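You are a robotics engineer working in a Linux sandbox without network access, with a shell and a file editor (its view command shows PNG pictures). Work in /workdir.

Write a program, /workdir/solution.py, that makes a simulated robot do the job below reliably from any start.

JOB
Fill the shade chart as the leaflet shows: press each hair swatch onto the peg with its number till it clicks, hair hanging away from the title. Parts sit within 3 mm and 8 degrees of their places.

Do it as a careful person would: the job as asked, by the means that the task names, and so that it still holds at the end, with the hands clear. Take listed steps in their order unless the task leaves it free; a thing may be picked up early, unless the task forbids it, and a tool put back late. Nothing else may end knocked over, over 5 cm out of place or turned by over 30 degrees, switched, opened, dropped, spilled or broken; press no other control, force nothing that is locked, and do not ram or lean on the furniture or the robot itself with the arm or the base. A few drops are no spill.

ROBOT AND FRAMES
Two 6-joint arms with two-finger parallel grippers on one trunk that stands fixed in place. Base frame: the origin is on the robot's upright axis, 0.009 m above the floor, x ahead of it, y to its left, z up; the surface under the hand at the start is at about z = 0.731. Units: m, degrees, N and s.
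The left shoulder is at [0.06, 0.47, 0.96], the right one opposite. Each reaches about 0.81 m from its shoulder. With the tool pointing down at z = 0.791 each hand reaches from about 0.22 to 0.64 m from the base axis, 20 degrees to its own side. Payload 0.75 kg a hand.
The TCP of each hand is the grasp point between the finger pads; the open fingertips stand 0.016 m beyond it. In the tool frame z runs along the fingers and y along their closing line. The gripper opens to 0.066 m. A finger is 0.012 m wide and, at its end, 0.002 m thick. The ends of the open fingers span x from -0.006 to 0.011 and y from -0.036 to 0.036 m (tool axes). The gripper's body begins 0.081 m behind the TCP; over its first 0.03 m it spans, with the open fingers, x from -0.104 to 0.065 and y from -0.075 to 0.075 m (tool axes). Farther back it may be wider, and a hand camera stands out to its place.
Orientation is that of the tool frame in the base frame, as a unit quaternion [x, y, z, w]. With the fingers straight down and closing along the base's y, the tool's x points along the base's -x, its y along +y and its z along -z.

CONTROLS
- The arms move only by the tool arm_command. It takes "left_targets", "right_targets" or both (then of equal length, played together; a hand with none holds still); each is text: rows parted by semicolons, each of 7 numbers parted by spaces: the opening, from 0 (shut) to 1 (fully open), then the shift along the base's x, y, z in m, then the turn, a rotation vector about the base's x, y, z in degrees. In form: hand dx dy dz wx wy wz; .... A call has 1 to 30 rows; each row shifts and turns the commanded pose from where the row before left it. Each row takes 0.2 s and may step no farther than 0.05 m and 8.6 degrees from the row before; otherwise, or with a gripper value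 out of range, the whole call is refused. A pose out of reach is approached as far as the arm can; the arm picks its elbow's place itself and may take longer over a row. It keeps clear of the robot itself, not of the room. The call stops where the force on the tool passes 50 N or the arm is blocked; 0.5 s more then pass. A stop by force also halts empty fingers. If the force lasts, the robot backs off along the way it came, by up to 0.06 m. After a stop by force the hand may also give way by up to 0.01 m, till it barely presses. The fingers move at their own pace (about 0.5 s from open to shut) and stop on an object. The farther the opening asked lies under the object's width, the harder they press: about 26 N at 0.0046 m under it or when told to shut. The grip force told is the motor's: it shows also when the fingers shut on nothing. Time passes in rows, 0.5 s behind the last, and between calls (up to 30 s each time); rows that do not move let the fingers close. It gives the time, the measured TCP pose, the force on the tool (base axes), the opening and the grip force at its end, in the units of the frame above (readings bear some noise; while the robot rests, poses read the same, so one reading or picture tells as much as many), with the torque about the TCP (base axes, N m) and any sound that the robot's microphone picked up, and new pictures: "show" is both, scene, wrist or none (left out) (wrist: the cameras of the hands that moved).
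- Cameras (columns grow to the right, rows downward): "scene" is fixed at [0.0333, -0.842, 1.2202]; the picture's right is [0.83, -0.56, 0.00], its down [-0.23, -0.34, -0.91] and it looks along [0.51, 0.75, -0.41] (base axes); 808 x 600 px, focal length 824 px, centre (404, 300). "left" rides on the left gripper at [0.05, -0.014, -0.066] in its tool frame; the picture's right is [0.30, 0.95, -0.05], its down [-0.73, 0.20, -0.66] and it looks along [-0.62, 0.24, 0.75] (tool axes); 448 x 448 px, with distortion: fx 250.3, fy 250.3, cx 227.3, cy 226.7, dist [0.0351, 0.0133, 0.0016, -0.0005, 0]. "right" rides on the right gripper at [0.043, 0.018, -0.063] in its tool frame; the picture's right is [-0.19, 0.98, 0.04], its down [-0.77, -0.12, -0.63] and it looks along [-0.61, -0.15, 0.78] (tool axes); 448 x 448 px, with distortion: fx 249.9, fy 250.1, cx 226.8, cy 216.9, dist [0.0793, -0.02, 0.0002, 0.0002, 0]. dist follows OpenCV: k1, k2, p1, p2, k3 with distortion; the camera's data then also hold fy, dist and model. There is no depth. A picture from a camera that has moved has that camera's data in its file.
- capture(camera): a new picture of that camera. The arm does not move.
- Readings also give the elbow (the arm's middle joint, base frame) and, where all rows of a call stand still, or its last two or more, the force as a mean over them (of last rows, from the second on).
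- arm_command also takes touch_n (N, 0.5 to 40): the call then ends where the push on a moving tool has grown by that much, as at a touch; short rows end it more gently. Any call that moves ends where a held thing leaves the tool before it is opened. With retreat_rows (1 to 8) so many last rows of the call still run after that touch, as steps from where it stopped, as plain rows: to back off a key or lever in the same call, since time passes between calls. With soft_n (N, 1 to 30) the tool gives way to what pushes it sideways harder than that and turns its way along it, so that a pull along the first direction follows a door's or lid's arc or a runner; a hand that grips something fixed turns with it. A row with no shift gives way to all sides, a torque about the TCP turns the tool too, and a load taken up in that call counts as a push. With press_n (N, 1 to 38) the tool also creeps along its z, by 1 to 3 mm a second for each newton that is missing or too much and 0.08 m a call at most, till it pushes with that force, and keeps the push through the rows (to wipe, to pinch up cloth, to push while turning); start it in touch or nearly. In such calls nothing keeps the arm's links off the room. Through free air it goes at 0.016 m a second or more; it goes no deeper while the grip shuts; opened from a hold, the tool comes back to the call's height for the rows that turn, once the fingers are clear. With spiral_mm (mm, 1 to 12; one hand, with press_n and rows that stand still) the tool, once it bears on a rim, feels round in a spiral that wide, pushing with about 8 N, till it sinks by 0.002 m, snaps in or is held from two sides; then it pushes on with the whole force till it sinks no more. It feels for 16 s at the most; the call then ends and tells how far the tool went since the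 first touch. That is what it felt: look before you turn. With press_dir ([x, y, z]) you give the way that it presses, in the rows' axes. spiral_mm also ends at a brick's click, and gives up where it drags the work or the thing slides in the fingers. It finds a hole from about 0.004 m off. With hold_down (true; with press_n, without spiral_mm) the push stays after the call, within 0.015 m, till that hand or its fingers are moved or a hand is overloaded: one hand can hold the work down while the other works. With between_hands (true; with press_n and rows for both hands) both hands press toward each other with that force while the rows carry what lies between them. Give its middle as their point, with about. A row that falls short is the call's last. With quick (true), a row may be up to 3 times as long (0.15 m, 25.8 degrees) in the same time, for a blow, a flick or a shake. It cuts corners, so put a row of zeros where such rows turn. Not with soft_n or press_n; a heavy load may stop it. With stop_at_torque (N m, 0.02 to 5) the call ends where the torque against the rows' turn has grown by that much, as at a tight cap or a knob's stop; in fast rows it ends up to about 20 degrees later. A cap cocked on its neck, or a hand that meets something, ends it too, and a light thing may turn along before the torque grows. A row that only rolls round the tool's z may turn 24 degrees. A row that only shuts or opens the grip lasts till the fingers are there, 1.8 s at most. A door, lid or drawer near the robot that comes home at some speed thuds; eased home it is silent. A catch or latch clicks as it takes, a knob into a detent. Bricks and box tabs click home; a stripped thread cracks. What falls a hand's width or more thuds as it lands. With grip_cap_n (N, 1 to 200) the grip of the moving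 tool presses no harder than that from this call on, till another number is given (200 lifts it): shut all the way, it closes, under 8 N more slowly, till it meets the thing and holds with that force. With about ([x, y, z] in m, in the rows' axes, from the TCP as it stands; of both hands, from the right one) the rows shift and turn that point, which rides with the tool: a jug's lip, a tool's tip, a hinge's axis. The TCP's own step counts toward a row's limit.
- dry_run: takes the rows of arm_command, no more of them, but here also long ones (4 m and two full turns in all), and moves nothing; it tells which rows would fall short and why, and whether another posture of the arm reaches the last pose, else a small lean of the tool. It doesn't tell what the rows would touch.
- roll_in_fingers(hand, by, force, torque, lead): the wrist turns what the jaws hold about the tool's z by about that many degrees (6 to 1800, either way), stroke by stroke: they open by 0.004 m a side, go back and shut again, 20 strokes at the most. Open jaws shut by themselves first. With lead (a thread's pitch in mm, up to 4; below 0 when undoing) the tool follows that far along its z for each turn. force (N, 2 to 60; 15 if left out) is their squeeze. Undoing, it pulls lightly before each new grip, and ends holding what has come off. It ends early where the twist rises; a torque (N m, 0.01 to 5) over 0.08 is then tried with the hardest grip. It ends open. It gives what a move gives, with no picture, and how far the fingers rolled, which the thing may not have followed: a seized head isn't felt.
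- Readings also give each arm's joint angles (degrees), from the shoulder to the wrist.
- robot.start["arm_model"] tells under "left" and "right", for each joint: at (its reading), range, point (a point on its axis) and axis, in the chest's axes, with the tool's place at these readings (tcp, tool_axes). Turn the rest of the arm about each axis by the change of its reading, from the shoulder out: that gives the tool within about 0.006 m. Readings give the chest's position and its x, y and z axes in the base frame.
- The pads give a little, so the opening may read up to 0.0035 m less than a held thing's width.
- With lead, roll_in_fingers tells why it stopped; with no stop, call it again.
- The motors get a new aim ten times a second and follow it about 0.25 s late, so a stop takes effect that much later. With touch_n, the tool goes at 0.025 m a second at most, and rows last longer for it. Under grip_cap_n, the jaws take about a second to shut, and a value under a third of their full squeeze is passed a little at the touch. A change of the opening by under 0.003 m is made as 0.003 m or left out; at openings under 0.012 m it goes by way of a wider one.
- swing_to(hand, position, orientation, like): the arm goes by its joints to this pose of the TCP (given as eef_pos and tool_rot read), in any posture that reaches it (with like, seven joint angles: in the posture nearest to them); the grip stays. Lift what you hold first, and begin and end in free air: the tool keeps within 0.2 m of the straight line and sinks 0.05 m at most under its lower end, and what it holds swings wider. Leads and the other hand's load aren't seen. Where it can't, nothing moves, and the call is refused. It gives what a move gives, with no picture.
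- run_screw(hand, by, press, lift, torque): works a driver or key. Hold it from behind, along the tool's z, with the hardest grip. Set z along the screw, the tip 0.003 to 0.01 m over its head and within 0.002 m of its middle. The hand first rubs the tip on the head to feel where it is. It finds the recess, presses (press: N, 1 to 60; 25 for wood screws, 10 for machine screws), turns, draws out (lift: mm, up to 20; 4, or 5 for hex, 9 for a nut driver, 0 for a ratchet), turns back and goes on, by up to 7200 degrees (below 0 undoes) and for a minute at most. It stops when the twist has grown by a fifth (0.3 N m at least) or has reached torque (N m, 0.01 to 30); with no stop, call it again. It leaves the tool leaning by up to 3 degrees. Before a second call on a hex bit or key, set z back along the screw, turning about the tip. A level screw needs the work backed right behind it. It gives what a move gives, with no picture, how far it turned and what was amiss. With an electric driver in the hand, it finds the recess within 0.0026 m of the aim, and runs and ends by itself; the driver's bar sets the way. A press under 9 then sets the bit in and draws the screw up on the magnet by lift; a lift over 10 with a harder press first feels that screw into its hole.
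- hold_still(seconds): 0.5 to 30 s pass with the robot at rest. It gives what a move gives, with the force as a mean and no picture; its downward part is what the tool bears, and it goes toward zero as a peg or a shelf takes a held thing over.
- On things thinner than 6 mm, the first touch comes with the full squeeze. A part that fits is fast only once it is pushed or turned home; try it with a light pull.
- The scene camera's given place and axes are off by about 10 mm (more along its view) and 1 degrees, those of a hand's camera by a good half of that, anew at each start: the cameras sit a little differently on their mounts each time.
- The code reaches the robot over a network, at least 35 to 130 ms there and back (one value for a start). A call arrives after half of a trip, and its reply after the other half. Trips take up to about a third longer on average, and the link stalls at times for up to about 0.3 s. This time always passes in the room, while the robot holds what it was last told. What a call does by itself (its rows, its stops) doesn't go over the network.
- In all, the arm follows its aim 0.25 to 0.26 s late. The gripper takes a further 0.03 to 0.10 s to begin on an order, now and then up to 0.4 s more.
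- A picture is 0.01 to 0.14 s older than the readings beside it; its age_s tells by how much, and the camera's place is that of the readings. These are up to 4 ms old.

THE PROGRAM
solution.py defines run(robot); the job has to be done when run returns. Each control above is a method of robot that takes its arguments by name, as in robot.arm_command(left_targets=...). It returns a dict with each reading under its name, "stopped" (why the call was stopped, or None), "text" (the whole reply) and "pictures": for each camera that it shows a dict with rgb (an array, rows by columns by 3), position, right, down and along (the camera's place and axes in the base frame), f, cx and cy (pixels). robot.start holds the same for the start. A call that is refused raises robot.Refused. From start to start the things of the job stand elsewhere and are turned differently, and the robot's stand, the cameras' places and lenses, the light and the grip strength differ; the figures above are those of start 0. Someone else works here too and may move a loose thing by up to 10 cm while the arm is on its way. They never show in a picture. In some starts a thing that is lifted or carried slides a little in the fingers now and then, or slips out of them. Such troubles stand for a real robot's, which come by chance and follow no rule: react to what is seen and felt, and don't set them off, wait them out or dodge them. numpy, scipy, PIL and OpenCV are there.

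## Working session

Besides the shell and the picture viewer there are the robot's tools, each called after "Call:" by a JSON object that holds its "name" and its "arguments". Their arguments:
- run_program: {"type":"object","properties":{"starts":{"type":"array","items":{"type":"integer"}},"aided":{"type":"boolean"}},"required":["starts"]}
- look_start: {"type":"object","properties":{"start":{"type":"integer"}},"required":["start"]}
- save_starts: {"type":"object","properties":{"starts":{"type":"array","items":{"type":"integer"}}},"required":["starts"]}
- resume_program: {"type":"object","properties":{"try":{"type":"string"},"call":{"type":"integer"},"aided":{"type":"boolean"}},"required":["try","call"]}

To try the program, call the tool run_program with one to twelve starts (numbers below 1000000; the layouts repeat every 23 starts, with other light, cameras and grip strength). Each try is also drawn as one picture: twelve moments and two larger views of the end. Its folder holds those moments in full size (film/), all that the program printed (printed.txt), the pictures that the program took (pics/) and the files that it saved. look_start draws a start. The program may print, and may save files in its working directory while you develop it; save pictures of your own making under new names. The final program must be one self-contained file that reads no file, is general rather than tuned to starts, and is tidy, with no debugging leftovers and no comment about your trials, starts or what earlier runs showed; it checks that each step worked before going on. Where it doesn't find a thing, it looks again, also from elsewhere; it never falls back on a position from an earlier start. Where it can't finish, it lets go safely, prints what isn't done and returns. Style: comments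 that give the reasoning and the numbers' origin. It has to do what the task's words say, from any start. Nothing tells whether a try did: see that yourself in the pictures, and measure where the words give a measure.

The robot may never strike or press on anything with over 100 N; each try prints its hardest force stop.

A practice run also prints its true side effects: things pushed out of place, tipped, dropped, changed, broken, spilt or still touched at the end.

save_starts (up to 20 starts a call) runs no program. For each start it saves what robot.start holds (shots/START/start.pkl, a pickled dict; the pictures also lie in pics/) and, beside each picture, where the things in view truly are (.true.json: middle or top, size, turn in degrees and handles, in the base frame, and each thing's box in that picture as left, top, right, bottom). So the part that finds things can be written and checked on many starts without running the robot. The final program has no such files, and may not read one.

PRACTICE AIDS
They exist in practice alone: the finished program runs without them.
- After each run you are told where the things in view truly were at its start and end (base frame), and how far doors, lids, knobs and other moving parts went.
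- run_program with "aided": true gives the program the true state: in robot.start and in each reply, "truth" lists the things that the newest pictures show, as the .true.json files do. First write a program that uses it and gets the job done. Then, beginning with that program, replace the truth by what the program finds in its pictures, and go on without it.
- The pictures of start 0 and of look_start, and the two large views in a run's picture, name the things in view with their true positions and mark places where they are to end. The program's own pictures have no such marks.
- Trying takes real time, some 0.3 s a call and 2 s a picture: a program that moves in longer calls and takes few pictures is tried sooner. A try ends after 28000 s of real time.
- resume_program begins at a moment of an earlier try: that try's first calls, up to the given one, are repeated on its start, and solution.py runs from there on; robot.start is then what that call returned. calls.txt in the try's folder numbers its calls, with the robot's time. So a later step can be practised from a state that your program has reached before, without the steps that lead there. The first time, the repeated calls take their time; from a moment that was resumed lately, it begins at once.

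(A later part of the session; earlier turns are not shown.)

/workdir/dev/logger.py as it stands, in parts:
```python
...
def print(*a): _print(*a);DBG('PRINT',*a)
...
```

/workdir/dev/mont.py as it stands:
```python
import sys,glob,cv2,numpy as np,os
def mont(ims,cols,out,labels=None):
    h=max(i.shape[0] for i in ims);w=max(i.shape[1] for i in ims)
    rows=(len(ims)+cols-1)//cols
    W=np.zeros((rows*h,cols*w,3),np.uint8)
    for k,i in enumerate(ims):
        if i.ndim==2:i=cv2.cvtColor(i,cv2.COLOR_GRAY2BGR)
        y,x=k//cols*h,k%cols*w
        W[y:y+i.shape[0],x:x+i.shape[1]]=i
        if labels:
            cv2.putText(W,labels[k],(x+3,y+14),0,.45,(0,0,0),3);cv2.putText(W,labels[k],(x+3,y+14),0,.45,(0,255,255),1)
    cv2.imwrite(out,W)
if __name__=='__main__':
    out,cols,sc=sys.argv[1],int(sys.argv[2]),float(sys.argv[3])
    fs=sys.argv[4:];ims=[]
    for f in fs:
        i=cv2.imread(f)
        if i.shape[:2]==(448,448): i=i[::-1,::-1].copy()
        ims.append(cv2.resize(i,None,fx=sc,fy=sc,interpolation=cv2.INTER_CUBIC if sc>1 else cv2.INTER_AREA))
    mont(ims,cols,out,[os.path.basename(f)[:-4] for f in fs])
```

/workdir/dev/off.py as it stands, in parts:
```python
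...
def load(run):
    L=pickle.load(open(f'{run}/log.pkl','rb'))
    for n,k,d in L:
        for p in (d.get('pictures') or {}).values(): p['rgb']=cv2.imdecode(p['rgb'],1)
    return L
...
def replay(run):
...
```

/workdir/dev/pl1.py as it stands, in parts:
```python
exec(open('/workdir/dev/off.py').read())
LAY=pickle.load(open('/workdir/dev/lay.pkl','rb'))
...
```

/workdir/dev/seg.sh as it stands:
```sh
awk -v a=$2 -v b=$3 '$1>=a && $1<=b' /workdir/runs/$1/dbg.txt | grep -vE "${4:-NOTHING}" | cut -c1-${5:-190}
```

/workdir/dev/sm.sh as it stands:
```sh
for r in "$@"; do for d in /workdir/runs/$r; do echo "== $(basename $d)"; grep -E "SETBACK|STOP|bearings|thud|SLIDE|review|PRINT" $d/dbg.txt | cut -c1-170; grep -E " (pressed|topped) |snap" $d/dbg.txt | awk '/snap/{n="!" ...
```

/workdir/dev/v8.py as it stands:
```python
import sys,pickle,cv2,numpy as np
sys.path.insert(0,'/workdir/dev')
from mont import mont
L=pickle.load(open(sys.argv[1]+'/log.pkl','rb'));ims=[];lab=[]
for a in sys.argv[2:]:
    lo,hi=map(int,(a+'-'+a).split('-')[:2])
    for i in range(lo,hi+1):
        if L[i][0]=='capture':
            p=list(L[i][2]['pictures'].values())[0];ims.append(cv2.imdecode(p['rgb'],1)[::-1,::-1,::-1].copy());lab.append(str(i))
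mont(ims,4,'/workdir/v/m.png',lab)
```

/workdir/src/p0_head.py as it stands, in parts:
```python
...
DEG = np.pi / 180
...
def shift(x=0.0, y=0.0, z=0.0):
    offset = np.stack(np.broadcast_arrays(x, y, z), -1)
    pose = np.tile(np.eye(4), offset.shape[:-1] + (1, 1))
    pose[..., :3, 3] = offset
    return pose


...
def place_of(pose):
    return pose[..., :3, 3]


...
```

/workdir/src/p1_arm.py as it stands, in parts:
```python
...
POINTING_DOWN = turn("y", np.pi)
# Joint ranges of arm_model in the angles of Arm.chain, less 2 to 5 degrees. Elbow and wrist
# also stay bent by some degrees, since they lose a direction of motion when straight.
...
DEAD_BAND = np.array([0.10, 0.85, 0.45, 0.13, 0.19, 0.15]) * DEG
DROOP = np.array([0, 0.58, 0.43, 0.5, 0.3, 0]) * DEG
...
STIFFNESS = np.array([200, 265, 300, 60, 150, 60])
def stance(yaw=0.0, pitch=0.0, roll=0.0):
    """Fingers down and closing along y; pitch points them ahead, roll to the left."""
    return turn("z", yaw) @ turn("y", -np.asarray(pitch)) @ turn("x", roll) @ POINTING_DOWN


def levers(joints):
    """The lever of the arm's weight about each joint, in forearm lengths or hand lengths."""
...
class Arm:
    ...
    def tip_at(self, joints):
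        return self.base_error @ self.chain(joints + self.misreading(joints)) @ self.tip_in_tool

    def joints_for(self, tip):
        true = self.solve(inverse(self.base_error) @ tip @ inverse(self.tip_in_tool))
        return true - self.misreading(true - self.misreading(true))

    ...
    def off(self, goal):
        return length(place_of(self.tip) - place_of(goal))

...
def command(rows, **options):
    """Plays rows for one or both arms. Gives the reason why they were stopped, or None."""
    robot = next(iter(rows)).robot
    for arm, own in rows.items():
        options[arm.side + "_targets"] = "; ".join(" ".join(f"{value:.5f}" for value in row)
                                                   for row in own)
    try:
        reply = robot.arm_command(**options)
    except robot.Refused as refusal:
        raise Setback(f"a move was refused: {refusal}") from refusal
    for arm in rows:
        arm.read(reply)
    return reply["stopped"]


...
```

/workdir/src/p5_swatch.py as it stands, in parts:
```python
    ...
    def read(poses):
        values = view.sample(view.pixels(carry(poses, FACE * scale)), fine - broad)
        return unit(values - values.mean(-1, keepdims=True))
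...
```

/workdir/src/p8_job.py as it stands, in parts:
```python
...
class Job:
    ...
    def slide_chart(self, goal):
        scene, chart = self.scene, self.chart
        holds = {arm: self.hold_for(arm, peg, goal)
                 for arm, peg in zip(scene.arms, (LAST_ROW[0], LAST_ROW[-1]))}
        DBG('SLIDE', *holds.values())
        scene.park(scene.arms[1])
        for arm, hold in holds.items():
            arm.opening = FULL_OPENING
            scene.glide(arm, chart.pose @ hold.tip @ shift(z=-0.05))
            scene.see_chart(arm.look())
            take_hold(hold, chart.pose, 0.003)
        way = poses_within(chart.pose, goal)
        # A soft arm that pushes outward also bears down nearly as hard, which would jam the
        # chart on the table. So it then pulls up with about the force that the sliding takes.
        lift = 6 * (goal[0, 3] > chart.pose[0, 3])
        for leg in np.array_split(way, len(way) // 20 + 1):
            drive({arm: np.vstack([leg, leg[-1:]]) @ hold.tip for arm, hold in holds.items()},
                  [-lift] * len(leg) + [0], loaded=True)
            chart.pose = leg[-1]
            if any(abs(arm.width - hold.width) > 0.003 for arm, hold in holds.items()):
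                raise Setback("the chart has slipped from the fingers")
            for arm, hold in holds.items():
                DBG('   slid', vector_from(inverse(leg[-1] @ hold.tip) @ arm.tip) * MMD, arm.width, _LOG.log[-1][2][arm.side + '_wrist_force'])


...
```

Call:
{"name": "run_program", "arguments": {"starts": [9,34,46,50], "aided": true}}

```text
start 9: the program ran to its end; ended at 987 s after 536 calls; force stops 0; side effects: none; picture: runs/026_start9/film.png
truly, at the start (base frame, m): hair swatch middle [0.395, 0.249, 0.749], turned 90.0 degrees; hair swatch middle [0.642, 0.349, 0.749], turned 102.0 degrees; hair swatch middle [0.402, -0.284, 0.749], turned -119.0 degrees; hair swatch middle [0.496, 0.259, 0.749], turned -65.0 degrees; hair swatch middle [0.334, -0.168, 0.749], turned -111.0 degrees; hair swatch middle [0.527, 0.32, 0.749], turned -79.0 degrees; hair swatch middle [0.341, -0.249, 0.749], turned 124.0 degrees; hair swatch middle [0.633, -0.306, 0.749], turned -65.0 degrees; hair swatch middle [0.527, -0.226, 0.749], turned -88.0 degrees; hair swatch middle [0.386, 0.386, 0.749], turned -113.0 degrees; hair swatch middle [0.665, -0.234, 0.749], turned 93.0 degrees; hair swatch middle [0.606, 0.256, 0.749], turned -108.0 degrees; shade chart middle [0.527, 0.031, 0.752], turned -89.0 degrees
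truly, at the end (base frame, m): hair swatch middle [0.573, 0.152, 0.765], turned -89.0 degrees; hair swatch middle [0.574, 0.079, 0.765], turned -89.0 degrees; hair swatch middle [0.575, 0.006, 0.765], turned -89.0 degrees; hair swatch middle [0.576, -0.066, 0.765], turned -89.0 degrees; hair swatch middle [0.497, 0.151, 0.765], turned -89.0 degrees; hair swatch middle [0.498, 0.079, 0.765], turned -90.0 degrees; hair swatch middle [0.499, 0.005, 0.765], turned -88.0 degrees; hair swatch middle [0.5, -0.068, 0.765], turned -89.0 degrees; hair swatch middle [0.421, 0.15, 0.765], turned -88.0 degrees; hair swatch middle [0.422, 0.077, 0.765], turned -89.0 degrees; hair swatch middle [0.423, 0.004, 0.765], turned -89.0 degrees; hair swatch middle [0.424, -0.069, 0.765], turned -89.0 degrees
12 of 12 swatches have clicked onto their pegs.

start 34: the program crashed; ended at 1336 s after 737 calls; force stops 22, the hardest at 50 N; side effects: none; picture: runs/026_start34/film.png
truly, at the start (base frame, m): hair swatch middle [0.55, -0.148, 0.745], turned 113.0 degrees; hair swatch middle [0.735, -0.23, 0.745], turned -100.0 degrees; hair swatch middle [0.657, -0.146, 0.745], turned -95.0 degrees; hair swatch middle [0.508, 0.255, 0.745], turned -77.0 degrees; hair swatch middle [0.382, -0.231, 0.745], turned 115.0 degrees; hair swatch middle [0.465, -0.204, 0.745], turned -101.0 degrees; hair swatch middle [0.498, 0.416, 0.745], turned 77.0 degrees; hair swatch middle [0.629, 0.397, 0.745], turned 125.0 degrees; hair swatch middle [0.545, -0.259, 0.745], turned -53.0 degrees; hair swatch middle [0.32, 0.175, 0.745], turned 123.0 degrees; hair swatch middle [0.6, 0.295, 0.745], turned 71.0 degrees; hair swatch middle [0.34, 0.337, 0.745], turned -73.0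 degrees; shade chart middle [0.539, 0.059, 0.749], turned -84.0 degrees
truly, at the end (base frame, m): hair swatch middle [0.365, 0.268, 0.762], turned -70.0 degrees; hair swatch middle [0.391, 0.197, 0.762], turned -71.0 degrees; hair swatch middle [0.417, 0.125, 0.762], turned -70.0 degrees; hair swatch middle [0.361, -0.166, 0.745], turned -37.0 degrees; hair swatch middle [0.382, -0.231, 0.745], turned 115.0 degrees; hair swatch middle [0.465, -0.204, 0.745], turned -101.0 degrees; hair swatch middle [0.498, 0.416, 0.745], turned 77.0 degrees; hair swatch middle [0.629, 0.397, 0.745], turned 125.0 degrees; hair swatch middle [0.545, -0.259, 0.745], turned -53.0 degrees; hair swatch middle [0.385, 0.361, 0.745], turned -156.0 degrees; hair swatch middle [0.6, 0.295, 0.745], turned 71.0 degrees; hair swatch middle [0.324, 0.341, 0.745], turned -62.0 degrees; shade chart middle [0.35, 0.128, 0.749], turned -70.0 degrees
Traceback (most recent call last):
  File "solution.py", line 1912, in run
    try: _run(r)
         ~~~~^^^
  File "solution.py", line 1820, in run
    job.do()
    ~~~~~~^^
  File "solution.py", line 1698, in do
    self.fill(row)
    ~~~~~~~~~^^^^^
  File "solution.py", line 1713, in fill
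    self.move_chart(self.berth(peg))
    ~~~~~~~~~~~~~~~^^^^^^^^^^^^^^^^^
  File "solution.py", line 1745, in move_chart
    self.clear_way(goal)
    ~~~~~~~~~~~~~~^^^^^^
  File "solution.py", line 1768, in clear_way
    if (swatch and planner.leeway(swatch.pose) > 0) or not self.advance(peg, True):
                                                           ~~~~~~~~~~~~^^^^^^^^^^^
  File "solution.py", line 1734, in advance
    Errand(scene, swatch, grasp, peg).run(spot)
    ~~~~~~~~~~~~~~~~~~~~~~~~~~~~~~~~~~~~~^^^^^^
  File "solution.py", line 1491, in run
    self.set_down(spot)
    ~~~~~~~~~~~~~^^^^^^
  File "solution.py", line 1590, in set_down
    self.carry_over(spot)
    ~~~~~~~~~~~~~~~^^^^^^
  File "solution.py", line 1852, in _c
    try: _carry(self,pose)
         ~~~~~~^^^^^^^^^^^
  File "solution.py", line 1587, in carry_over
    self.scene.travel(self.arm, self.tip_for(pose, 0.03))
    ~~~~~~~~~~~~~~~~~^^^^^^^^^^^^^^^^^^^^^^^^^^^^^^^^^^^^
  File "solution.py", line 1084, in travel
    self.glide(arm, goal)
    ~~~~~~~~~~^^^^^^^^^^^
  File "solution.py", line 1098, in glide
    drive({arm: max(routes, key=lambda route: min(self.room(route).min(), enough))})
    ~~~~~^^^^^^^^^^^^^^^^^^^^^^^^^^^^^^^^^^^^^^^^^^^^^^^^^^^^^^^^^^^^^^^^^^^^^^^^^^^
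  File "solution.py", line 1849, in d
    DBG('SETBACK injected drop',arm.tip);_N[0]-=2
    ~~~^^^^^^^^^^^^^^^^^^^^^^^^^^^^^^^^^
  File "solution.py", line 1871, in DBG
    if _N[0]>14: raise RuntimeError('too many setbacks')
                 ^^^^^^^^^^^^^^^^^^^^^^^^^^^^^^^^^^^^^^^
RuntimeError: too many setbacks

start 46: the program ran to its end; ended at 1273 s after 666 calls; force stops 0; side effects: none; picture: runs/026_start46/film.png
truly, at the start (base frame, m): hair swatch middle [0.73, -0.324, 0.739], turned -100.0 degrees; hair swatch middle [0.631, -0.327, 0.739], turned -94.0 degrees; hair swatch middle [0.653, 0.242, 0.739], turned 123.0 degrees; hair swatch middle [0.557, 0.213, 0.739], turned 71.0 degrees; hair swatch middle [0.611, 0.137, 0.739], turned 58.0 degrees; hair swatch middle [0.355, -0.357, 0.739], turned -75.0 degrees; hair swatch middle [0.526, 0.117, 0.739], turned -72.0 degrees; hair swatch middle [0.431, 0.134, 0.739], turned -65.0 degrees; hair swatch middle [0.53, -0.284, 0.739], turned -68.0 degrees; hair swatch middle [0.31, -0.207, 0.739], turned -114.0 degrees; hair swatch middle [0.465, -0.429, 0.739], turned -101.0 degrees; hair swatch middle [0.344, 0.141, 0.739], turned 117.0 degrees; shade chart middle [0.532, -0.084, 0.742], turned -90.0 degrees
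truly, at the end (base frame, m): hair swatch middle [0.577, 0.033, 0.754], turned -90.0 degrees; hair swatch middle [0.577, -0.038, 0.754], turned -90.0 degrees; hair swatch middle [0.578, -0.108, 0.754], turned -91.0 degrees; hair swatch middle [0.578, -0.178, 0.754], turned -90.0 degrees; hair swatch middle [0.504, 0.033, 0.754], turned -90.0 degrees; hair swatch middle [0.504, -0.038, 0.754], turned -90.0 degrees; hair swatch middle [0.504, -0.108, 0.754], turned -90.0 degrees; hair swatch middle [0.505, -0.179, 0.754], turned -89.0 degrees; hair swatch middle [0.431, 0.032, 0.754], turned -89.0 degrees; hair swatch middle [0.431, -0.038, 0.754], turned -90.0 degrees; hair swatch middle [0.431, -0.108, 0.754], turned -90.0 degrees; hair swatch middle [0.431, -0.179, 0.754], turned -90.0 degrees
12 of 12 swatches have clicked onto their pegs.

start 50: the program ran to its end; ended at 1057 s after 622 calls; force stops 0; side effects: none; picture: runs/026_start50/film.png
truly, at the start (base frame, m): hair swatch middle [0.592, -0.237, 0.74], turned 65.0 degrees; hair swatch middle [0.6, -0.323, 0.74], turned 68.0 degrees; hair swatch middle [0.433, 0.226, 0.74], turned 94.0 degrees; hair swatch middle [0.324, -0.204, 0.74], turned -107.0 degrees; hair swatch middle [0.403, -0.335, 0.74], turned -61.0 degrees; hair swatch middle [0.512, -0.253, 0.74], turned 113.0 degrees; hair swatch middle [0.404, 0.279, 0.74], turned 73.0 degrees; hair swatch middle [0.519, 0.313, 0.74], turned -73.0 degrees; hair swatch middle [0.647, 0.266, 0.74], turned -47.0 degrees; hair swatch middle [0.694, 0.184, 0.74], turned -81.0 degrees; hair swatch middle [0.561, 0.233, 0.74], turned -108.0 degrees; hair swatch middle [0.412, -0.253, 0.74], turned 69.0 degrees; shade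 chart middle [0.509, -0.01, 0.743], turned -92.0 degrees
truly, at the end (base frame, m): hair swatch middle [0.557, 0.101, 0.755], turned -92.0 degrees; hair swatch middle [0.554, 0.032, 0.755], turned -92.0 degrees; hair swatch middle [0.551, -0.037, 0.755], turned -92.0 degrees; hair swatch middle [0.548, -0.106, 0.755], turned -92.0 degrees; hair swatch middle [0.486, 0.104, 0.755], turned -92.0 degrees; hair swatch middle [0.483, 0.035, 0.755], turned -92.0 degrees; hair swatch middle [0.48, -0.034, 0.755], turned -92.0 degrees; hair swatch middle [0.477, -0.103, 0.755], turned -92.0 degrees; hair swatch middle [0.414, 0.107, 0.755], turned -92.0 degrees; hair swatch middle [0.411, 0.038, 0.755], turned -92.0 degrees; hair swatch middle [0.408, -0.031, 0.755], turned -92.0 degrees; hair swatch middle [0.405, -0.099, 0.755], turned -92.0 degrees
12 of 12 swatches have clicked onto their pegs.
```

```bash
cd /workdir && bash dev/sm.sh '026_*' | cut -c1-150
```

```text
== 026_start34
54 72s bearings <533 58 753 6d> 1.02 12 [0, 1, 2, 3, 4, 5, 6, 7, 8, 9, 10, 11]
85 150s SLIDE L(0,10,DRAW-69) R(0,10,DRAW-69)
181 332s SETBACK injected drop <386 55 797 -173d>
185 337s SETBACK 1 the held thing left the tool
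200 358s SETBACK injected drop <457 117 798 -174d>
204 363s SETBACK 1 the held thing left the tool
280 484s SETBACK 2 the swatch does not sit on its peg
295 513s STOP stopped in row 3 (left hand): the force on the tool passed its limit at 50 N (the readings are from after the stop); the commanded pose 
304 526s SETBACK 2 stopped in row 3 (left hand): the force on the tool passed its limit at 50 N (the readings are from after the stop); the commanded 
315 545s STOP stopped in row 4 (left hand): the force on the tool passed its limit at 50 N (the readings are from after the stop); the commanded pose 
318 549s STOP stopped in row 3 (left hand): the force on the tool passed its limit at 50 N (the readings are from after the stop); the commanded pose 
321 552s STOP stopped in row 4 (left hand): the force on the tool passed its limit at 50 N (the readings are from after the stop); the commanded pose 
324 557s SETBACK 2 stopped in row 4 (left hand): the force on the tool passed its limit at 50 N (the readings are from after the stop); the commanded 
335 576s STOP stopped in row 4 (left hand): the force on the tool passed its limit at 50 N (the readings are from after the stop); the commanded pose 
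338 580s STOP stopped in row 3 (left hand): the force on the tool passed its limit at 50 N (the readings are from after the stop); the commanded pose 
341 583s STOP stopped in row 3 (left hand): the force on the tool passed its limit at 50 N (the readings are from after the stop); the commanded pose 
344 587s SETBACK 2 stopped in row 4 (left hand): the force on the tool passed its limit at 50 N (the readings are from after the stop); the commanded 
368 633s STOP stopped in row 5 (left hand): the force on the tool passed its limit at 50 N (the readings are from after the stop); the commanded pose 
371 637s STOP stopped in row 3 (left hand): the force on the tool passed its limit at 50 N (the readings are from after the stop); the commanded pose 
374 641s STOP stopped in row 4 (left hand): the force on the tool passed its limit at 50 N (the readings are from after the stop); the commanded pose 
377 645s SETBACK 2 stopped in row 5 (left hand): the force on the tool passed its limit at 50 N (the readings are from after the stop); the commanded 
388 663s STOP stopped in row 7 (left hand): the held thing left the tool; the commanded pose is now the measured one
392 668s SETBACK 2 stopped in row 7 (left hand): the held thing left the tool; the commanded pose is now the measured one
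457 828s SETBACK 2 its swatch is nowhere to be seen
469 849s SLIDE L(0,-10,DRAW-71) R(0,10,DRAW-69)
505 910s STOP stopped in row 3 (left hand): the force on the tool passed its limit at 50 N (the readings are from after the stop); the commanded pose 
510 916s STOP stopped in row 3 (left hand): the force on the tool passed its limit at 50 N (the readings are from after the stop); the commanded pose 
513 920s STOP stopped in row 4 (left hand): the force on the tool passed its limit at 50 N (the readings are from after the stop); the commanded pose 
516 924s SETBACK 2 stopped in row 3 (left hand): the force on the tool passed its limit at 50 N (the readings are from after the stop); the commanded 
529 943s STOP stopped in row 3 (left hand): the force on the tool passed its limit at 50 N (the readings are from after the stop); the commanded pose 
532 946s STOP stopped in row 4 (left hand): the force on the tool passed its limit at 50 N (the readings are from after the stop); the commanded pose 
541 959s SETBACK 2 stopped in row 3 (left hand): the force on the tool passed its limit at 50 N (the readings are from after the stop); the commanded 
551 972s STOP stopped in row 4 (left hand): the force on the tool passed its limit at 50 N (the readings are from after the stop); the commanded pose 
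554 976s STOP stopped in row 3 (left hand): the held thing left the tool; the commanded pose is now the measured one
558 981s SETBACK 2 stopped in row 4 (left hand): the force on the tool passed its limit at 50 N (the readings are from after the stop); the commanded 
583 1027s SETBACK injected drop <313 -1 799 -173d>
587 1032s SETBACK 3 the peg is out of reach with the swatch held this way
610 1077s STOP stopped in row 4 (left hand): the force on the tool passed its limit at 50 N (the readings are from after the stop); the commanded pose
613 1081s STOP stopped in row 3 (left hand): the force on the tool passed its limit at 50 N (the readings are from after the stop); the commanded pose
616 1084s STOP stopped in row 4 (left hand): the force on the tool passed its limit at 50 N (the readings are from after the stop); the commanded pose
619 1088s SETBACK 2 stopped in row 4 (left hand): the force on the tool passed its limit at 50 N (the readings are from after the stop); the commanded
630 1110s STOP stopped in row 4 (left hand): the force on the tool passed its limit at 50 N (the readings are from after the stop); the commanded pose
633 1113s STOP stopped in row 4 (left hand): the force on the tool passed its limit at 50 N (the readings are from after the stop); the commanded pose
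636 1117s STOP stopped in row 4 (left hand): the force on the tool passed its limit at 50 N (the readings are from after the stop); the commanded pose
639 1121s SETBACK 2 stopped in row 4 (left hand): the force on the tool passed its limit at 50 N (the readings are from after the stop); the commanded
650 1141s STOP stopped in row 7 (left hand): the held thing left the tool; the commanded pose is now the measured one
654 1147s SETBACK 2 stopped in row 7 (left hand): the held thing left the tool; the commanded pose is now the measured one
719 1304s SETBACK 2 its swatch is nowhere to be seen
8:2 20:2 24:-1!  8:2 20:2 24:1 34:-1!  8:2 20:1 24:0 34:-1!  
== 026_start46
54 79s bearings <534 -83 746 0d> 0.948 12 [0, 1, 2, 3, 4, 5, 6, 7, 8, 9, 10, 11]
75 143s SLIDE L(0,10,DRAW-65) R(0,10,DRAW-65)
186 348s SETBACK injected drop <482 182 791 96d>
190 354s SETBACK 2 the held thing left the tool
287 538s review [ 75.4 100.   93.5  94.6]
290 545s SETBACK 4 the swatch is not where it was
440 826s review [72.3 96.1 93.5 95.8  0.  98.8 92.7 95. ]
449 845s SLIDE L(0,10,DRAW-65) R(0,10,DRAW-65)
489 924s SETBACK 8 the peg is out of reach with the swatch held this way
503 950s SETBACK injected drop <390 -98 790 -129d>
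507 956s SETBACK 8 the held thing left the tool
525 999s SETBACK injected drop <459 18 792 173d>
529 1005s SETBACK 8 the held thing left the tool
622 1175s SETBACK injected drop <306 40 796 -90d>
626 1180s SETBACK 11 the held thing left the tool
665 1269s review [80.3 96.9 93.5 95.4  0.  98.8 96.6 91.9  0.   0.  82.1 95.4]
666 1273s PRINT 12 of 12 swatches have clicked onto their pegs.
8:1 20:1 24:2 34:-2!  8:0!  8:1 20:1 24:-0!  8:2 20:1 24:-0!  8:2 20:2 24:1 34:-1!  8:2 20:1 24:-0!  8:-0!  8:1 20:1 24:-0!  8:1 20:-0!  8:1 20:1 24:-
== 026_start50
54 74s bearings <507 -6 747 -2d> 0.927 12 [0, 1, 2, 3, 4, 5, 6, 7, 8, 9, 10, 11]
63 111s SLIDE L(0,10,DRAW-63) R(0,10,DRAW-63)
195 355s review [80.9 91.8 93.3 97.7]
218 396s SETBACK injected drop <389 106 792 178d>
222 401s SETBACK 4 the held thing left the tool
234 426s SETBACK 4 the fingers did not close on it
244 445s SETBACK 4 the fingers did not close on it
292 521s SETBACK injected drop <470 -226 791 -130d>
296 526s SETBACK 5 the held thing left the tool
417 715s SETBACK injected drop <365 -78 790 178d>
421 720s SETBACK 7 the held thing left the tool
454 784s review [78.2 91.  95.3 96.9 88.1 90.6  0.  96.2]
463 801s SLIDE L(0,10,DRAW-63) R(0,10,DRAW-63)
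495 859s SETBACK injected drop <588 229 793 -153d>
499 864s SETBACK 8 the held thing left the tool
621 1054s review [83.2 94.2 97.6 96.9 75.7 90.6  0.  95.  97.7  0.   0.  93.7]
622 1057s PRINT 12 of 12 swatches have clicked onto their pegs.
8:1!  8:0!  8:0!  8:1!  8:1 20:0!  8:8 8:7 8:6 8:8 8:8 8:1!  8:5 8:-0!  8:2 20:0!  8:6 8:1!  8:0!  8:7 8:0!  8:1!  
== 026_start9
54 76s bearings <524 32 757 1d> 0.983 12 [0, 1, 2, 3, 4, 5, 6, 7, 8, 9, 10, 11]
63 116s SLIDE L(0,10,DRAW-67) R(0,10,DRAW-67)
113 215s SETBACK injected drop <512 158 801 70d>
117 221s SETBACK 1 the held thing left the tool
214 391s review [95.9 76.1 88.8 89.8]
223 407s SETBACK injected drop <314 -62 800 177d>
227 412s SETBACK 4 the held thing left the tool
289 532s SETBACK injected drop <377 -20 800 -12d>
293 537s SETBACK 6 the held thing left the tool
357 652s review [95.3 69.3 84.8 96.5 96.6 80.3  0.  99. ]
366 671s SLIDE L(0,10,DRAW-67) R(0,10,DRAW-67)
498 919s SETBACK injected drop <422 -57 803 -180d>
502 924s SETBACK 11 the held thing left the tool
535 984s review [95.3 81.2 97.2 94.2 86.4 79.2  0.  95.7 88.3 90.8  0.   0. ]
536 987s PRINT 12 of 12 swatches have clicked onto their pegs.
8:-0!  8:1!  8:1!  8:0!  8:4 20:3 24:-0!  8:2 20:1!  8:1 20:0!  8:6 8:1 20:-0!  8:2 20:1!  8:2 20:1!  8:2 20:0!  8:1!  
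```

```bash
cd /workdir && bash dev/seg.sh 026_start34 246 325 'approach|settle' 150; python3 dev/v8.py runs/026_start34 255-300
```

```text
248 439s    grip 37.1 37.1
251 442s    inspect 1.77 [-0.5  0.9  0.   0.   0.   7.1]
251 442s PLAN 2 R(0,25) <615 -179 737 1d> None
253 444s    inspect 1.74 [-0.8  0.2  0.   0.   0.  -0.1]
257 451s    grip 0 23.5
260 455s    in_hand 0.909 [ 1.2 -0.1  0.4 -0.1 -1.1  0.5]
260 455s    chart [ 0.7  0.   0.7 -0.   0.1  0.2]
263 458s    in_hand 0.908 [-0.1  0.   0.  -0.1  0.2 -0.4]
263 458s    chart [ 0.4  0.   0.7 -0.1  0.1  0. ]
266 463s    pressed 8 [ 0.   0.5  2.2 -0.2 -0.3  0.1]
267 466s    pressed 20 [-0.7 -0.2  1.4 -0.4  0.1  0.3]
269 469s    grip 36.8 36.8
271 472s    grip 66 65.8
272 472s    chart [-0.1 -0.2  0.4 -0.   0.  -0. ]
272 472s    seated 0.961 [ 0.2 -0.3  1.7 -2.2 -0.6 -0.1]
273 474s    grip 0 0
276 479s    topped 24 [-0.3 -0.5  0.4]
277 480s     ['heard: snap']
277 480s    topped 34 [ 0.5  0.9 -1.1]
279 484s    grip 66 64.7
280 484s    chart [ 4.9  9.   0.4 -0.1 -0.   1. ]
280 484s    seated 0.259 [-0.1  0.4  0.9  1.8 -0.1  0.6]
280 484s SETBACK 2 the swatch does not sit on its peg
285 495s    chart [ 0.1  0.1  0.5 -0.   0.  -0.1]
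285 495s PLAN 2 L(0,10) <469 53 754 8d> None
288 504s    inspect 1.77 [-0.6 -0.8 -0.9 -1.8  0.1 -0.5]
291 509s    grip 0 23.8
294 512s    in_hand 0.939 [ 0.8 -0.1 -0.3 -1.3 -3.5  1.9]
294 512s    chart [-6.9  6.3  2.3 -0.1 -0.5  1.7]
295 513s STOP stopped in row 3 (left hand): the force on the tool passed its limit at 50 N (the readings are from after the stop); the commanded pose 
295 513s    setback stopped in row 3 (left hand): the force on the tool passed its limit at 50 N (the readings are from after the stop); the commanded
303 525s    grip 36.8 36.8
304 526s SETBACK 2 stopped in row 3 (left hand): the force on the tool passed its limit at 50 N (the readings are from after the stop); the commanded 
306 528s    chart [ 9.5 -3.2  0.1 -0.  -0.4 -3.1]
306 528s PLAN 2 L(180,-10) <471 54 753 8d> None
308 535s    inspect 1.69 [ 1.3 -0.4  0.   0.   0.  -1.6]
313 543s    grip 0 23.8
315 545s STOP stopped in row 4 (left hand): the force on the tool passed its limit at 50 N (the readings are from after the stop); the commanded pose 
315 545s    setback stopped in row 4 (left hand): the force on the tool passed its limit at 50 N (the readings are from after the stop); the commanded
318 549s STOP stopped in row 3 (left hand): the force on the tool passed its limit at 50 N (the readings are from after the stop); the commanded pose 
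321 552s STOP stopped in row 4 (left hand): the force on the tool passed its limit at 50 N (the readings are from after the stop); the commanded pose 
323 555s    grip 37.1 37.1
324 557s SETBACK 2 stopped in row 4 (left hand): the force on the tool passed its limit at 50 N (the readings are from after the stop); the commanded 
```

View /workdir/v/m.png

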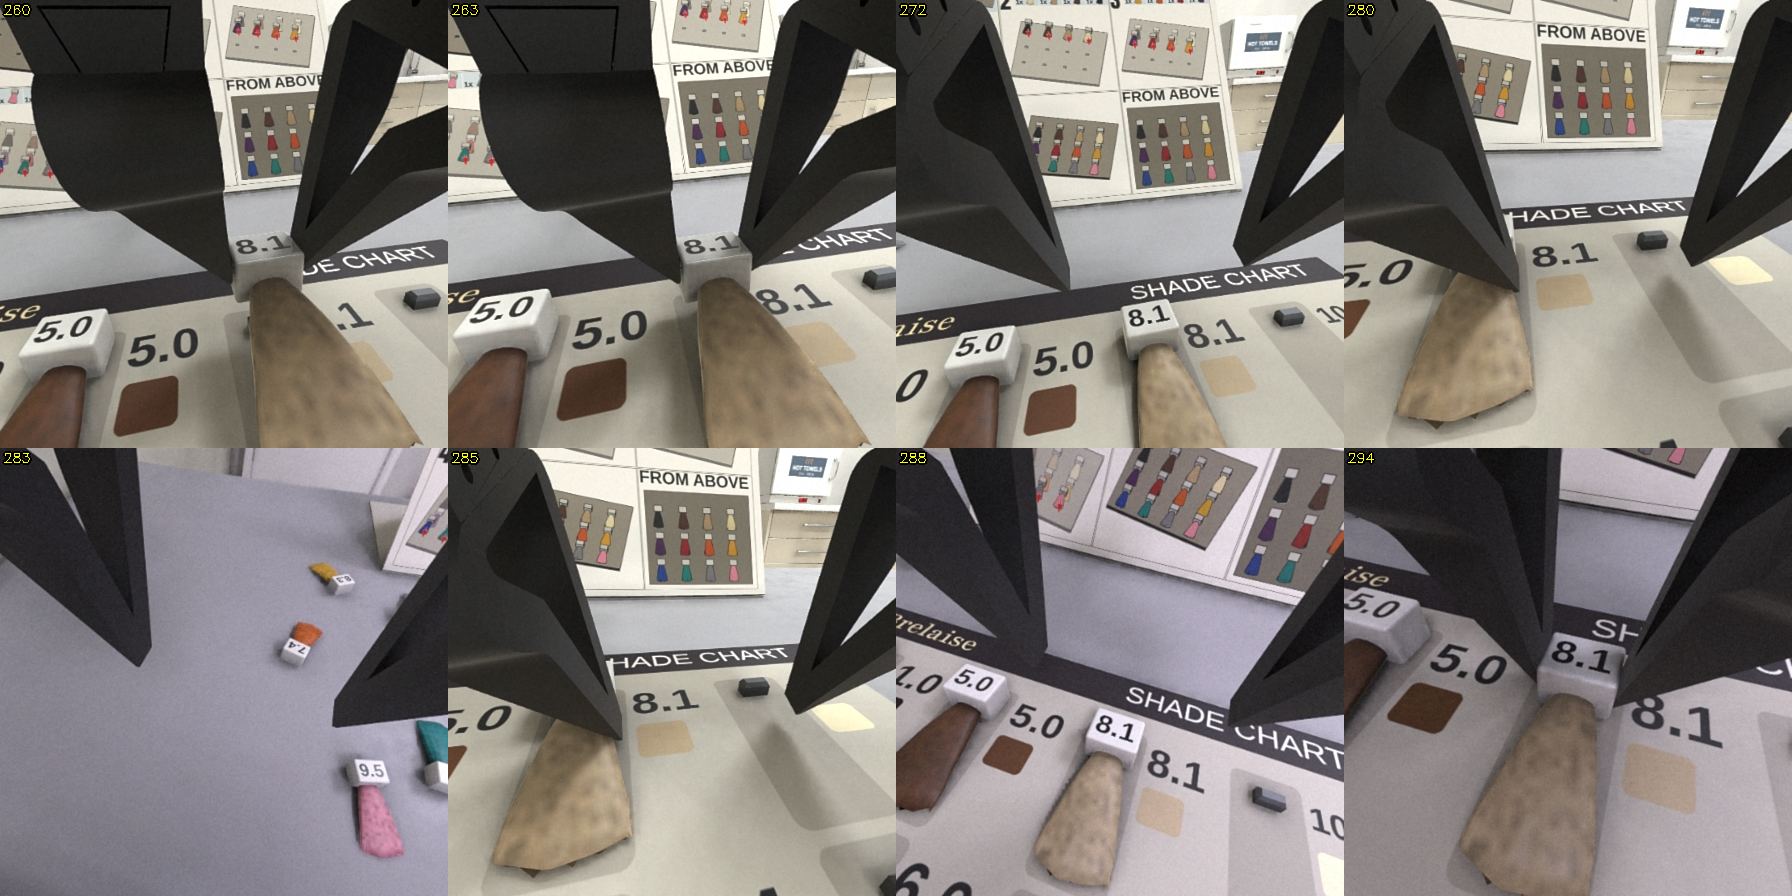

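```bash
cd /workdir && cat > dev/tr.py <<'EOF'
"""tr.py run lo hi: tip track and rows"""
exec(open('/workdir/dev/off.py').read())
S=replay(sys.argv[1])
for i in range(int(sys.argv[2]),int(sys.argv[3])+1):
    n,k,d=S.log[i]
    if n!='arm_command': continue
    for a in S.arms:
        if a.side+'_targets' in k:
            a.read(d);R=np.array([[float(x) for x in r.split()] for r in k[a.side+'_targets'].split(';')])
            print(i,a.side[0],len(R),'sum',R[:,1:4].sum(0)*1000,'tip',place_of(a.tip)*1000,'F',d[a.side+'_wrist_force'],'w',round(a.width*1000,1),{x:y for x,y in k.items() if 'targets' not in x},[l[:150] for l in d['text'].split('\n') if not re.match(r'(time_s|left_|right_|chest)',l) and l][:3] if len(sys.argv)>4 else '')
EOF
python3 dev/tr.py 026_start34 266 286 v
```

```text
266 r 12 sum [ -2.94  -1.18 -12.96] tip [467.63  42.57 761.99] F [-9.1, -12.9, 7.8] w 23.5 {} ["right joints allow a turn about the tool's z of: [110.0, -230.0]"]
267 r 13 sum [0.54 0.3  1.11] tip [467.05  41.85 761.25] F [-11.1, -16.9, 3.4] w 23.8 {} ["right joints allow a turn about the tool's z of: [110.0, -230.0]"]
268 r 2 sum [ 0.04 -0.08  1.91] tip [467.12  41.93 761.14] F [7.4, 12.6, 2.3] w 23.8 {} ["right joints allow a turn about the tool's z of: [110.0, -230.0]"]
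269 r 3 sum [0. 0. 0.] tip [466.11  40.58 757.16] F [6.9, 10.0, -0.2] w 36.8 {'grip_cap_n': 200} ["right joints allow a turn about the tool's z of: [110.0, -230.0]"]
270 r 6 sum [-11.27   0.83  67.62] tip [455.53  38.8  808.83] F [13.7, 21.6, -3.2] w 36.8 {} ["right joints allow a turn about the tool's z of: [110.0, -230.0]"]
271 r 3 sum [0. 0. 0.] tip [453.94  39.8  808.83] F [10.8, 14.2, -3.6] w 65.8 {'grip_cap_n': 200} ["right joints allow a turn about the tool's z of: [110.0, -230.0]"]
273 r 3 sum [0. 0. 0.] tip [453.72  38.85 808.33] F [8.4, 12.3, -4.9] w 0.0 {'grip_cap_n': 200} ["right joints allow a turn about the tool's z of: [110.0, -230.0]"]
274 r 7 sum [ 17.93   1.59 -42.78] tip [471.8   43.44 784.52] F [-10.9, -16.1, 2.0] w 0.0 {} ["right joints allow a turn about the tool's z of: [120.0, -230.0]"]
275 r 4 sum [-2.02 -1.24 -5.95] tip [469.38  42.33 778.1 ] F [-10.1, -14.7, 2.4] w 0.0 {} ["right joints allow a turn about the tool's z of: [120.0, -230.0]"]
276 r 15 sum [-1.07 -1.88 -9.59] tip [469.31  41.39 773.99] F [-7.0, -10.4, 19.3] w 0.0 {} ['right hand out of reach, approached as far as the arm can: row 7 (row 7: joint 2 at its end (1 is at the shoulder); short by 0.009 m and 1.0 degrees)', "right joints allow a turn about the tool's z of: [110.0, -230.0]"]
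277 r 17 sum [0.8  1.11 5.39] tip [469.8   42.26 772.92] F [13.2, 18.7, 29.2] w 0.0 {} ['right hand out of reach, approached as far as the arm can: row 5 (row 5: joint 2 at its end (1 is at the shoulder); short by 0.009 m and 1.0 degrees)', "right joints allow a turn about the tool's z of: [110.0, -230.0]", 'heard: snap']
278 r 5 sum [-7.73  0.72 56.3 ] tip [443.45  18.93 757.75] F [13.3, 18.3, -6.5] w 0.0 {} ["right joints allow a turn about the tool's z of: [110.0, -230.0]"]
279 r 3 sum [0. 0. 0.] tip [456.05   4.48 761.34] F [6.4, 2.7, -1.3] w 64.7 {'grip_cap_n': 200} ["right joints allow a turn about the tool's z of: [110.0, -230.0]"]
281 r 19 sum [-149.88 -469.28  127.21] tip [ 287.43 -444.77  905.27] F [7.7, 1.1, -1.7] w 65.8 {} ["right joints allow a turn about the tool's z of: [170.0, -170.0]"]
282 l 4 sum [0. 0. 0.] tip [300.09 461.5  906.15] F [6.9, -0.3, -2.0] w 65.8 {} ["left joints allow a turn about the tool's z of: [170.0, -170.0]"]
284 r 19 sum [ 161.02  450.75 -145.57] tip [456.42   3.06 760.28] F [-10.8, -16.0, 4.5] w 65.5 {} ["right joints allow a turn about the tool's z of: [120.0, -230.0]"]
286 r 19 sum [-148.74 -464.68  146.38] tip [ 300.56 -458.48  905.33] F [8.4, 0.8, -0.2] w 65.8 {} ["right joints allow a turn about the tool's z of: [170.0, -170.0]"]
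```

```bash
cd /workdir && cat > /tmp/t.py <<'EOF'
exec(open('/workdir/dev/off.py').read())
S=replay('026_start34');a=S.arms[1]
m=S.log[0][2]['arm_model']['right'];print(m['range'],m['at'],a.joints/DEG)
for i in (267,275,276,277):
    d=S.log[i][2];a.read(d);print(i,a.joints/DEG,d['right_joint angles'])
def need(a,tip,F=42):
    q=a.joints_for(tip);rise=(a.tip_at(q+1e-6*np.eye(6))-a.tip_at(q))[:,2,3]/1e-6
    return q/DEG,(q+DEAD_BAND-DROOP*levers(q)-F*rise/STIFFNESS)/DEG
for y in (0.043,0.02,0,-.03):
  for p in (10,15,20,25):
    az=np.arctan2(y+.47,.41)
    print(y,p,*need(a,shift(.47,y,.772)@stance(0,p*DEG)),'| az',need(a,shift(.47,y,.772)@stance(az,p*DEG))[1])
import collections
C=collections.Counter()
for r in sorted(glob.glob('/workdir/runs/02[56]_*'))+sorted(glob.glob('/workdir/runs/019_*')):
    L=pickle.load(open(r+'/log.pkl','rb'))
    for i,(n,k,d) in enumerate(L):
        for l in d['text'].split('\n'):
            if 'out of reach' in l: print(r[-12:],i,l[:200])
            elif n=='arm_command' and not re.match(r'(time_s|left_|right_|chest|\w+ joints allow)',l): C[re.sub(r'[\d.]+','#',l)[:140]]+=1
for k,v in C.most_common(20): print(v,k)
EOF
python3 /tmp/t.py
```

```text
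[[-175.0, 175.0], [-104.0, 70.0], [0.0, 0.0], [2.0, 178.0], [-175.0, 175.0], [-105.0, 126.0], [-175.0, 175.0]] [55.35, 32.11, 0.0, 60.01, 0.03, 88.98, 55.13] [ 55.36 -46.72  48.86  -0.05  88.94  55.13]
267 [ 56.13 -10.32  20.65 -17.04  63.72  57.01] [56.1, 68.4, 0.0, 31.9, -17.0, 63.6, 57.0]
275 [ 55.76 -10.1   16.75 -15.73  67.45  54.65] [55.8, 69.0, 0.0, 27.3, -15.7, 67.9, 54.5]
276 [ 55.87 -11.05  19.61 -16.53  65.29  56.  ] [55.8, 67.8, 0.0, 30.7, -16.5, 65.3, 55.9]
277 [ 55.8  -11.67  21.16 -16.53  63.72  56.64] [55.8, 67.2, 0.0, 32.2, -16.4, 63.9, 56.4]
0.043 10 [52.61 -2.15 -0.46 -4.75 84.99 53.77] [52.72  2.87  2.13 -3.6  85.49 53.92] | az [50.26  2.93  2.22  3.45 82.08 -0.02]
0.043 15 [53.98 -1.84 -0.46 -9.02 82.02 55.52] [54.09  3.26  2.2  -7.28 82.66 55.67] | az [50.26 -0.78 10.73  3.49 72.84 -0.12]
0.043 20 [ 55.36  -1.37  -0.46 -13.48  79.14  57.56] [ 55.47   3.81   2.27 -11.15  79.9   57.71] | az [ 50.25 -10.72  31.86   3.59  57.03  -0.31]
0.043 25 [ 56.75  -5.54   9.22 -18.62  71.83  61.74] [ 56.86  -0.31  12.01 -15.7   72.64  61.89] | az [ 50.24 -15.56  43.07   3.73  46.01  -0.51]
0.02 10 [51.34 -2.22 -0.46 -4.6  84.9  52.5 ] [51.45  2.81  2.13 -3.48 85.4  52.65] | az [48.97 -0.01  8.01  3.46 79.22 -0.06]
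0.02 15 [52.73 -4.75  5.29 -8.9  78.99 54.87] [52.83  0.36  7.96 -7.2  79.63 55.02] | az [ 48.96 -11.22  31.38   3.54  62.46  -0.24]
0.02 20 [ 54.13 -12.48  21.86 -14.12  68.04  59.67] [ 54.24  -7.37  24.57 -11.85  68.77  59.82] | az [ 48.95 -16.43  42.99   3.65  51.43  -0.41]
0.02 25 [ 55.54 -15.93  30.14 -19.98  61.62  64.83] [ 55.65 -10.82  32.88 -17.18  62.37  64.98] | az [ 48.94 -20.07  51.82   3.81  41.6   -0.63]
0 10 [50.17 -9.71 14.55 -4.6  77.29 52.32] [50.28 -4.72 17.13 -3.5  77.8  52.47] | az [ 47.78 -10.36  28.53   3.49  68.91  -0.17]
0 15 [ 51.57 -15.34  26.55  -9.32  68.3   56.  ] [ 51.68 -10.33  29.19  -7.67  68.94  56.15] | az [ 47.77 -16.24  41.16   3.57  57.55  -0.32]
0 20 [ 53.   -18.71  34.35 -14.72  61.73  60.55] [ 53.11 -13.7   37.03 -12.54  62.44  60.7 ] | az [ 47.76 -20.34  50.55   3.7   47.63  -0.49]
0 25 [ 54.43 -21.03  40.37 -20.91  56.48  66.05] [ 54.54 -16.01  43.07 -18.22  57.21  66.2 ] | az [ 47.75 -23.4   58.26   3.89  38.35  -0.73]
-0.03 10 [ 48.3  -19.77  34.65  -4.77  67.08  51.79] [ 48.41 -14.92  37.19  -3.73  67.59  51.93] | az [ 45.89 -17.81  43.02   3.53  61.65  -0.27]
-0.03 15 [ 49.72 -22.86  41.55  -9.74  60.6   55.85] [ 49.83 -18.    44.13  -8.18  61.24  55.99] | az [ 45.88 -21.99  52.22   3.63  52.01  -0.42]
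-0.03 20 [ 51.17 -25.16  47.23 -15.52  55.07  60.95] [ 51.28 -20.29  49.85 -13.47  55.78  61.1 ] | az [ 45.87 -25.23  59.93   3.78  42.92  -0.61]
-0.03 25 [ 52.63 -26.85  52.04 -22.24  50.45  67.16] [ 52.74 -21.98  54.68 -19.71  51.16  67.31] | az [ 45.86 -27.76  66.6    4.02  34.13  -0.89]
s/025_start9 448 right hand out of reach, approached as far as the arm can: row 1 (row 1: joint 2 at its end (1 is at the shoulder); short by 0.004 m and 1.0 degrees)
s/025_start9 449 right hand out of reach, approached as far as the arm can: row 20 (row 20: joint 2 at its end (1 is at the shoulder); short by 0.01 m and 1.0 degrees)
s/025_start9 451 right hand out of reach, approached as far as the arm can: row 1 (row 1: joint 2 at its end (1 is at the shoulder); short by 0.005 m and 1.0 degrees)
s/025_start9 452 right hand out of reach, approached as far as the arm can: row 1 (row 1: joint 2 at its end (1 is at the shoulder); short by 0.004 m and 0.0 degrees)
s/025_start9 453 right hand out of reach, approached as far as the arm can: row 2 (row 2: joint 2 at its end (1 is at the shoulder); short by 0.005 m and 0.0 degrees)
/026_start34 276 right hand out of reach, approached as far as the arm can: row 7 (row 7: joint 2 at its end (1 is at the shoulder); short by 0.009 m and 1.0 degrees)
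/026_start34 277 right hand out of reach, approached as far as the arm can: row 5 (row 5: joint 2 at its end (1 is at the shoulder); short by 0.009 m and 1.0 degrees)
402 stops so far: #, the hardest at # N
203 heard: snap
22 stopped in row # (left hand): the force on the tool passed its limit at # N (the readings are from after the stop); the commanded pose is no
4 stopped in row # (left hand): the held thing left the tool; the commanded pose is now the measured one
2 stopped in row # (right hand): the held thing left the tool; the commanded pose is now the measured one
1 stopped in row # (right hand): the force on the tool passed its limit at # N (the readings are from after the stop); the commanded pose is n
```

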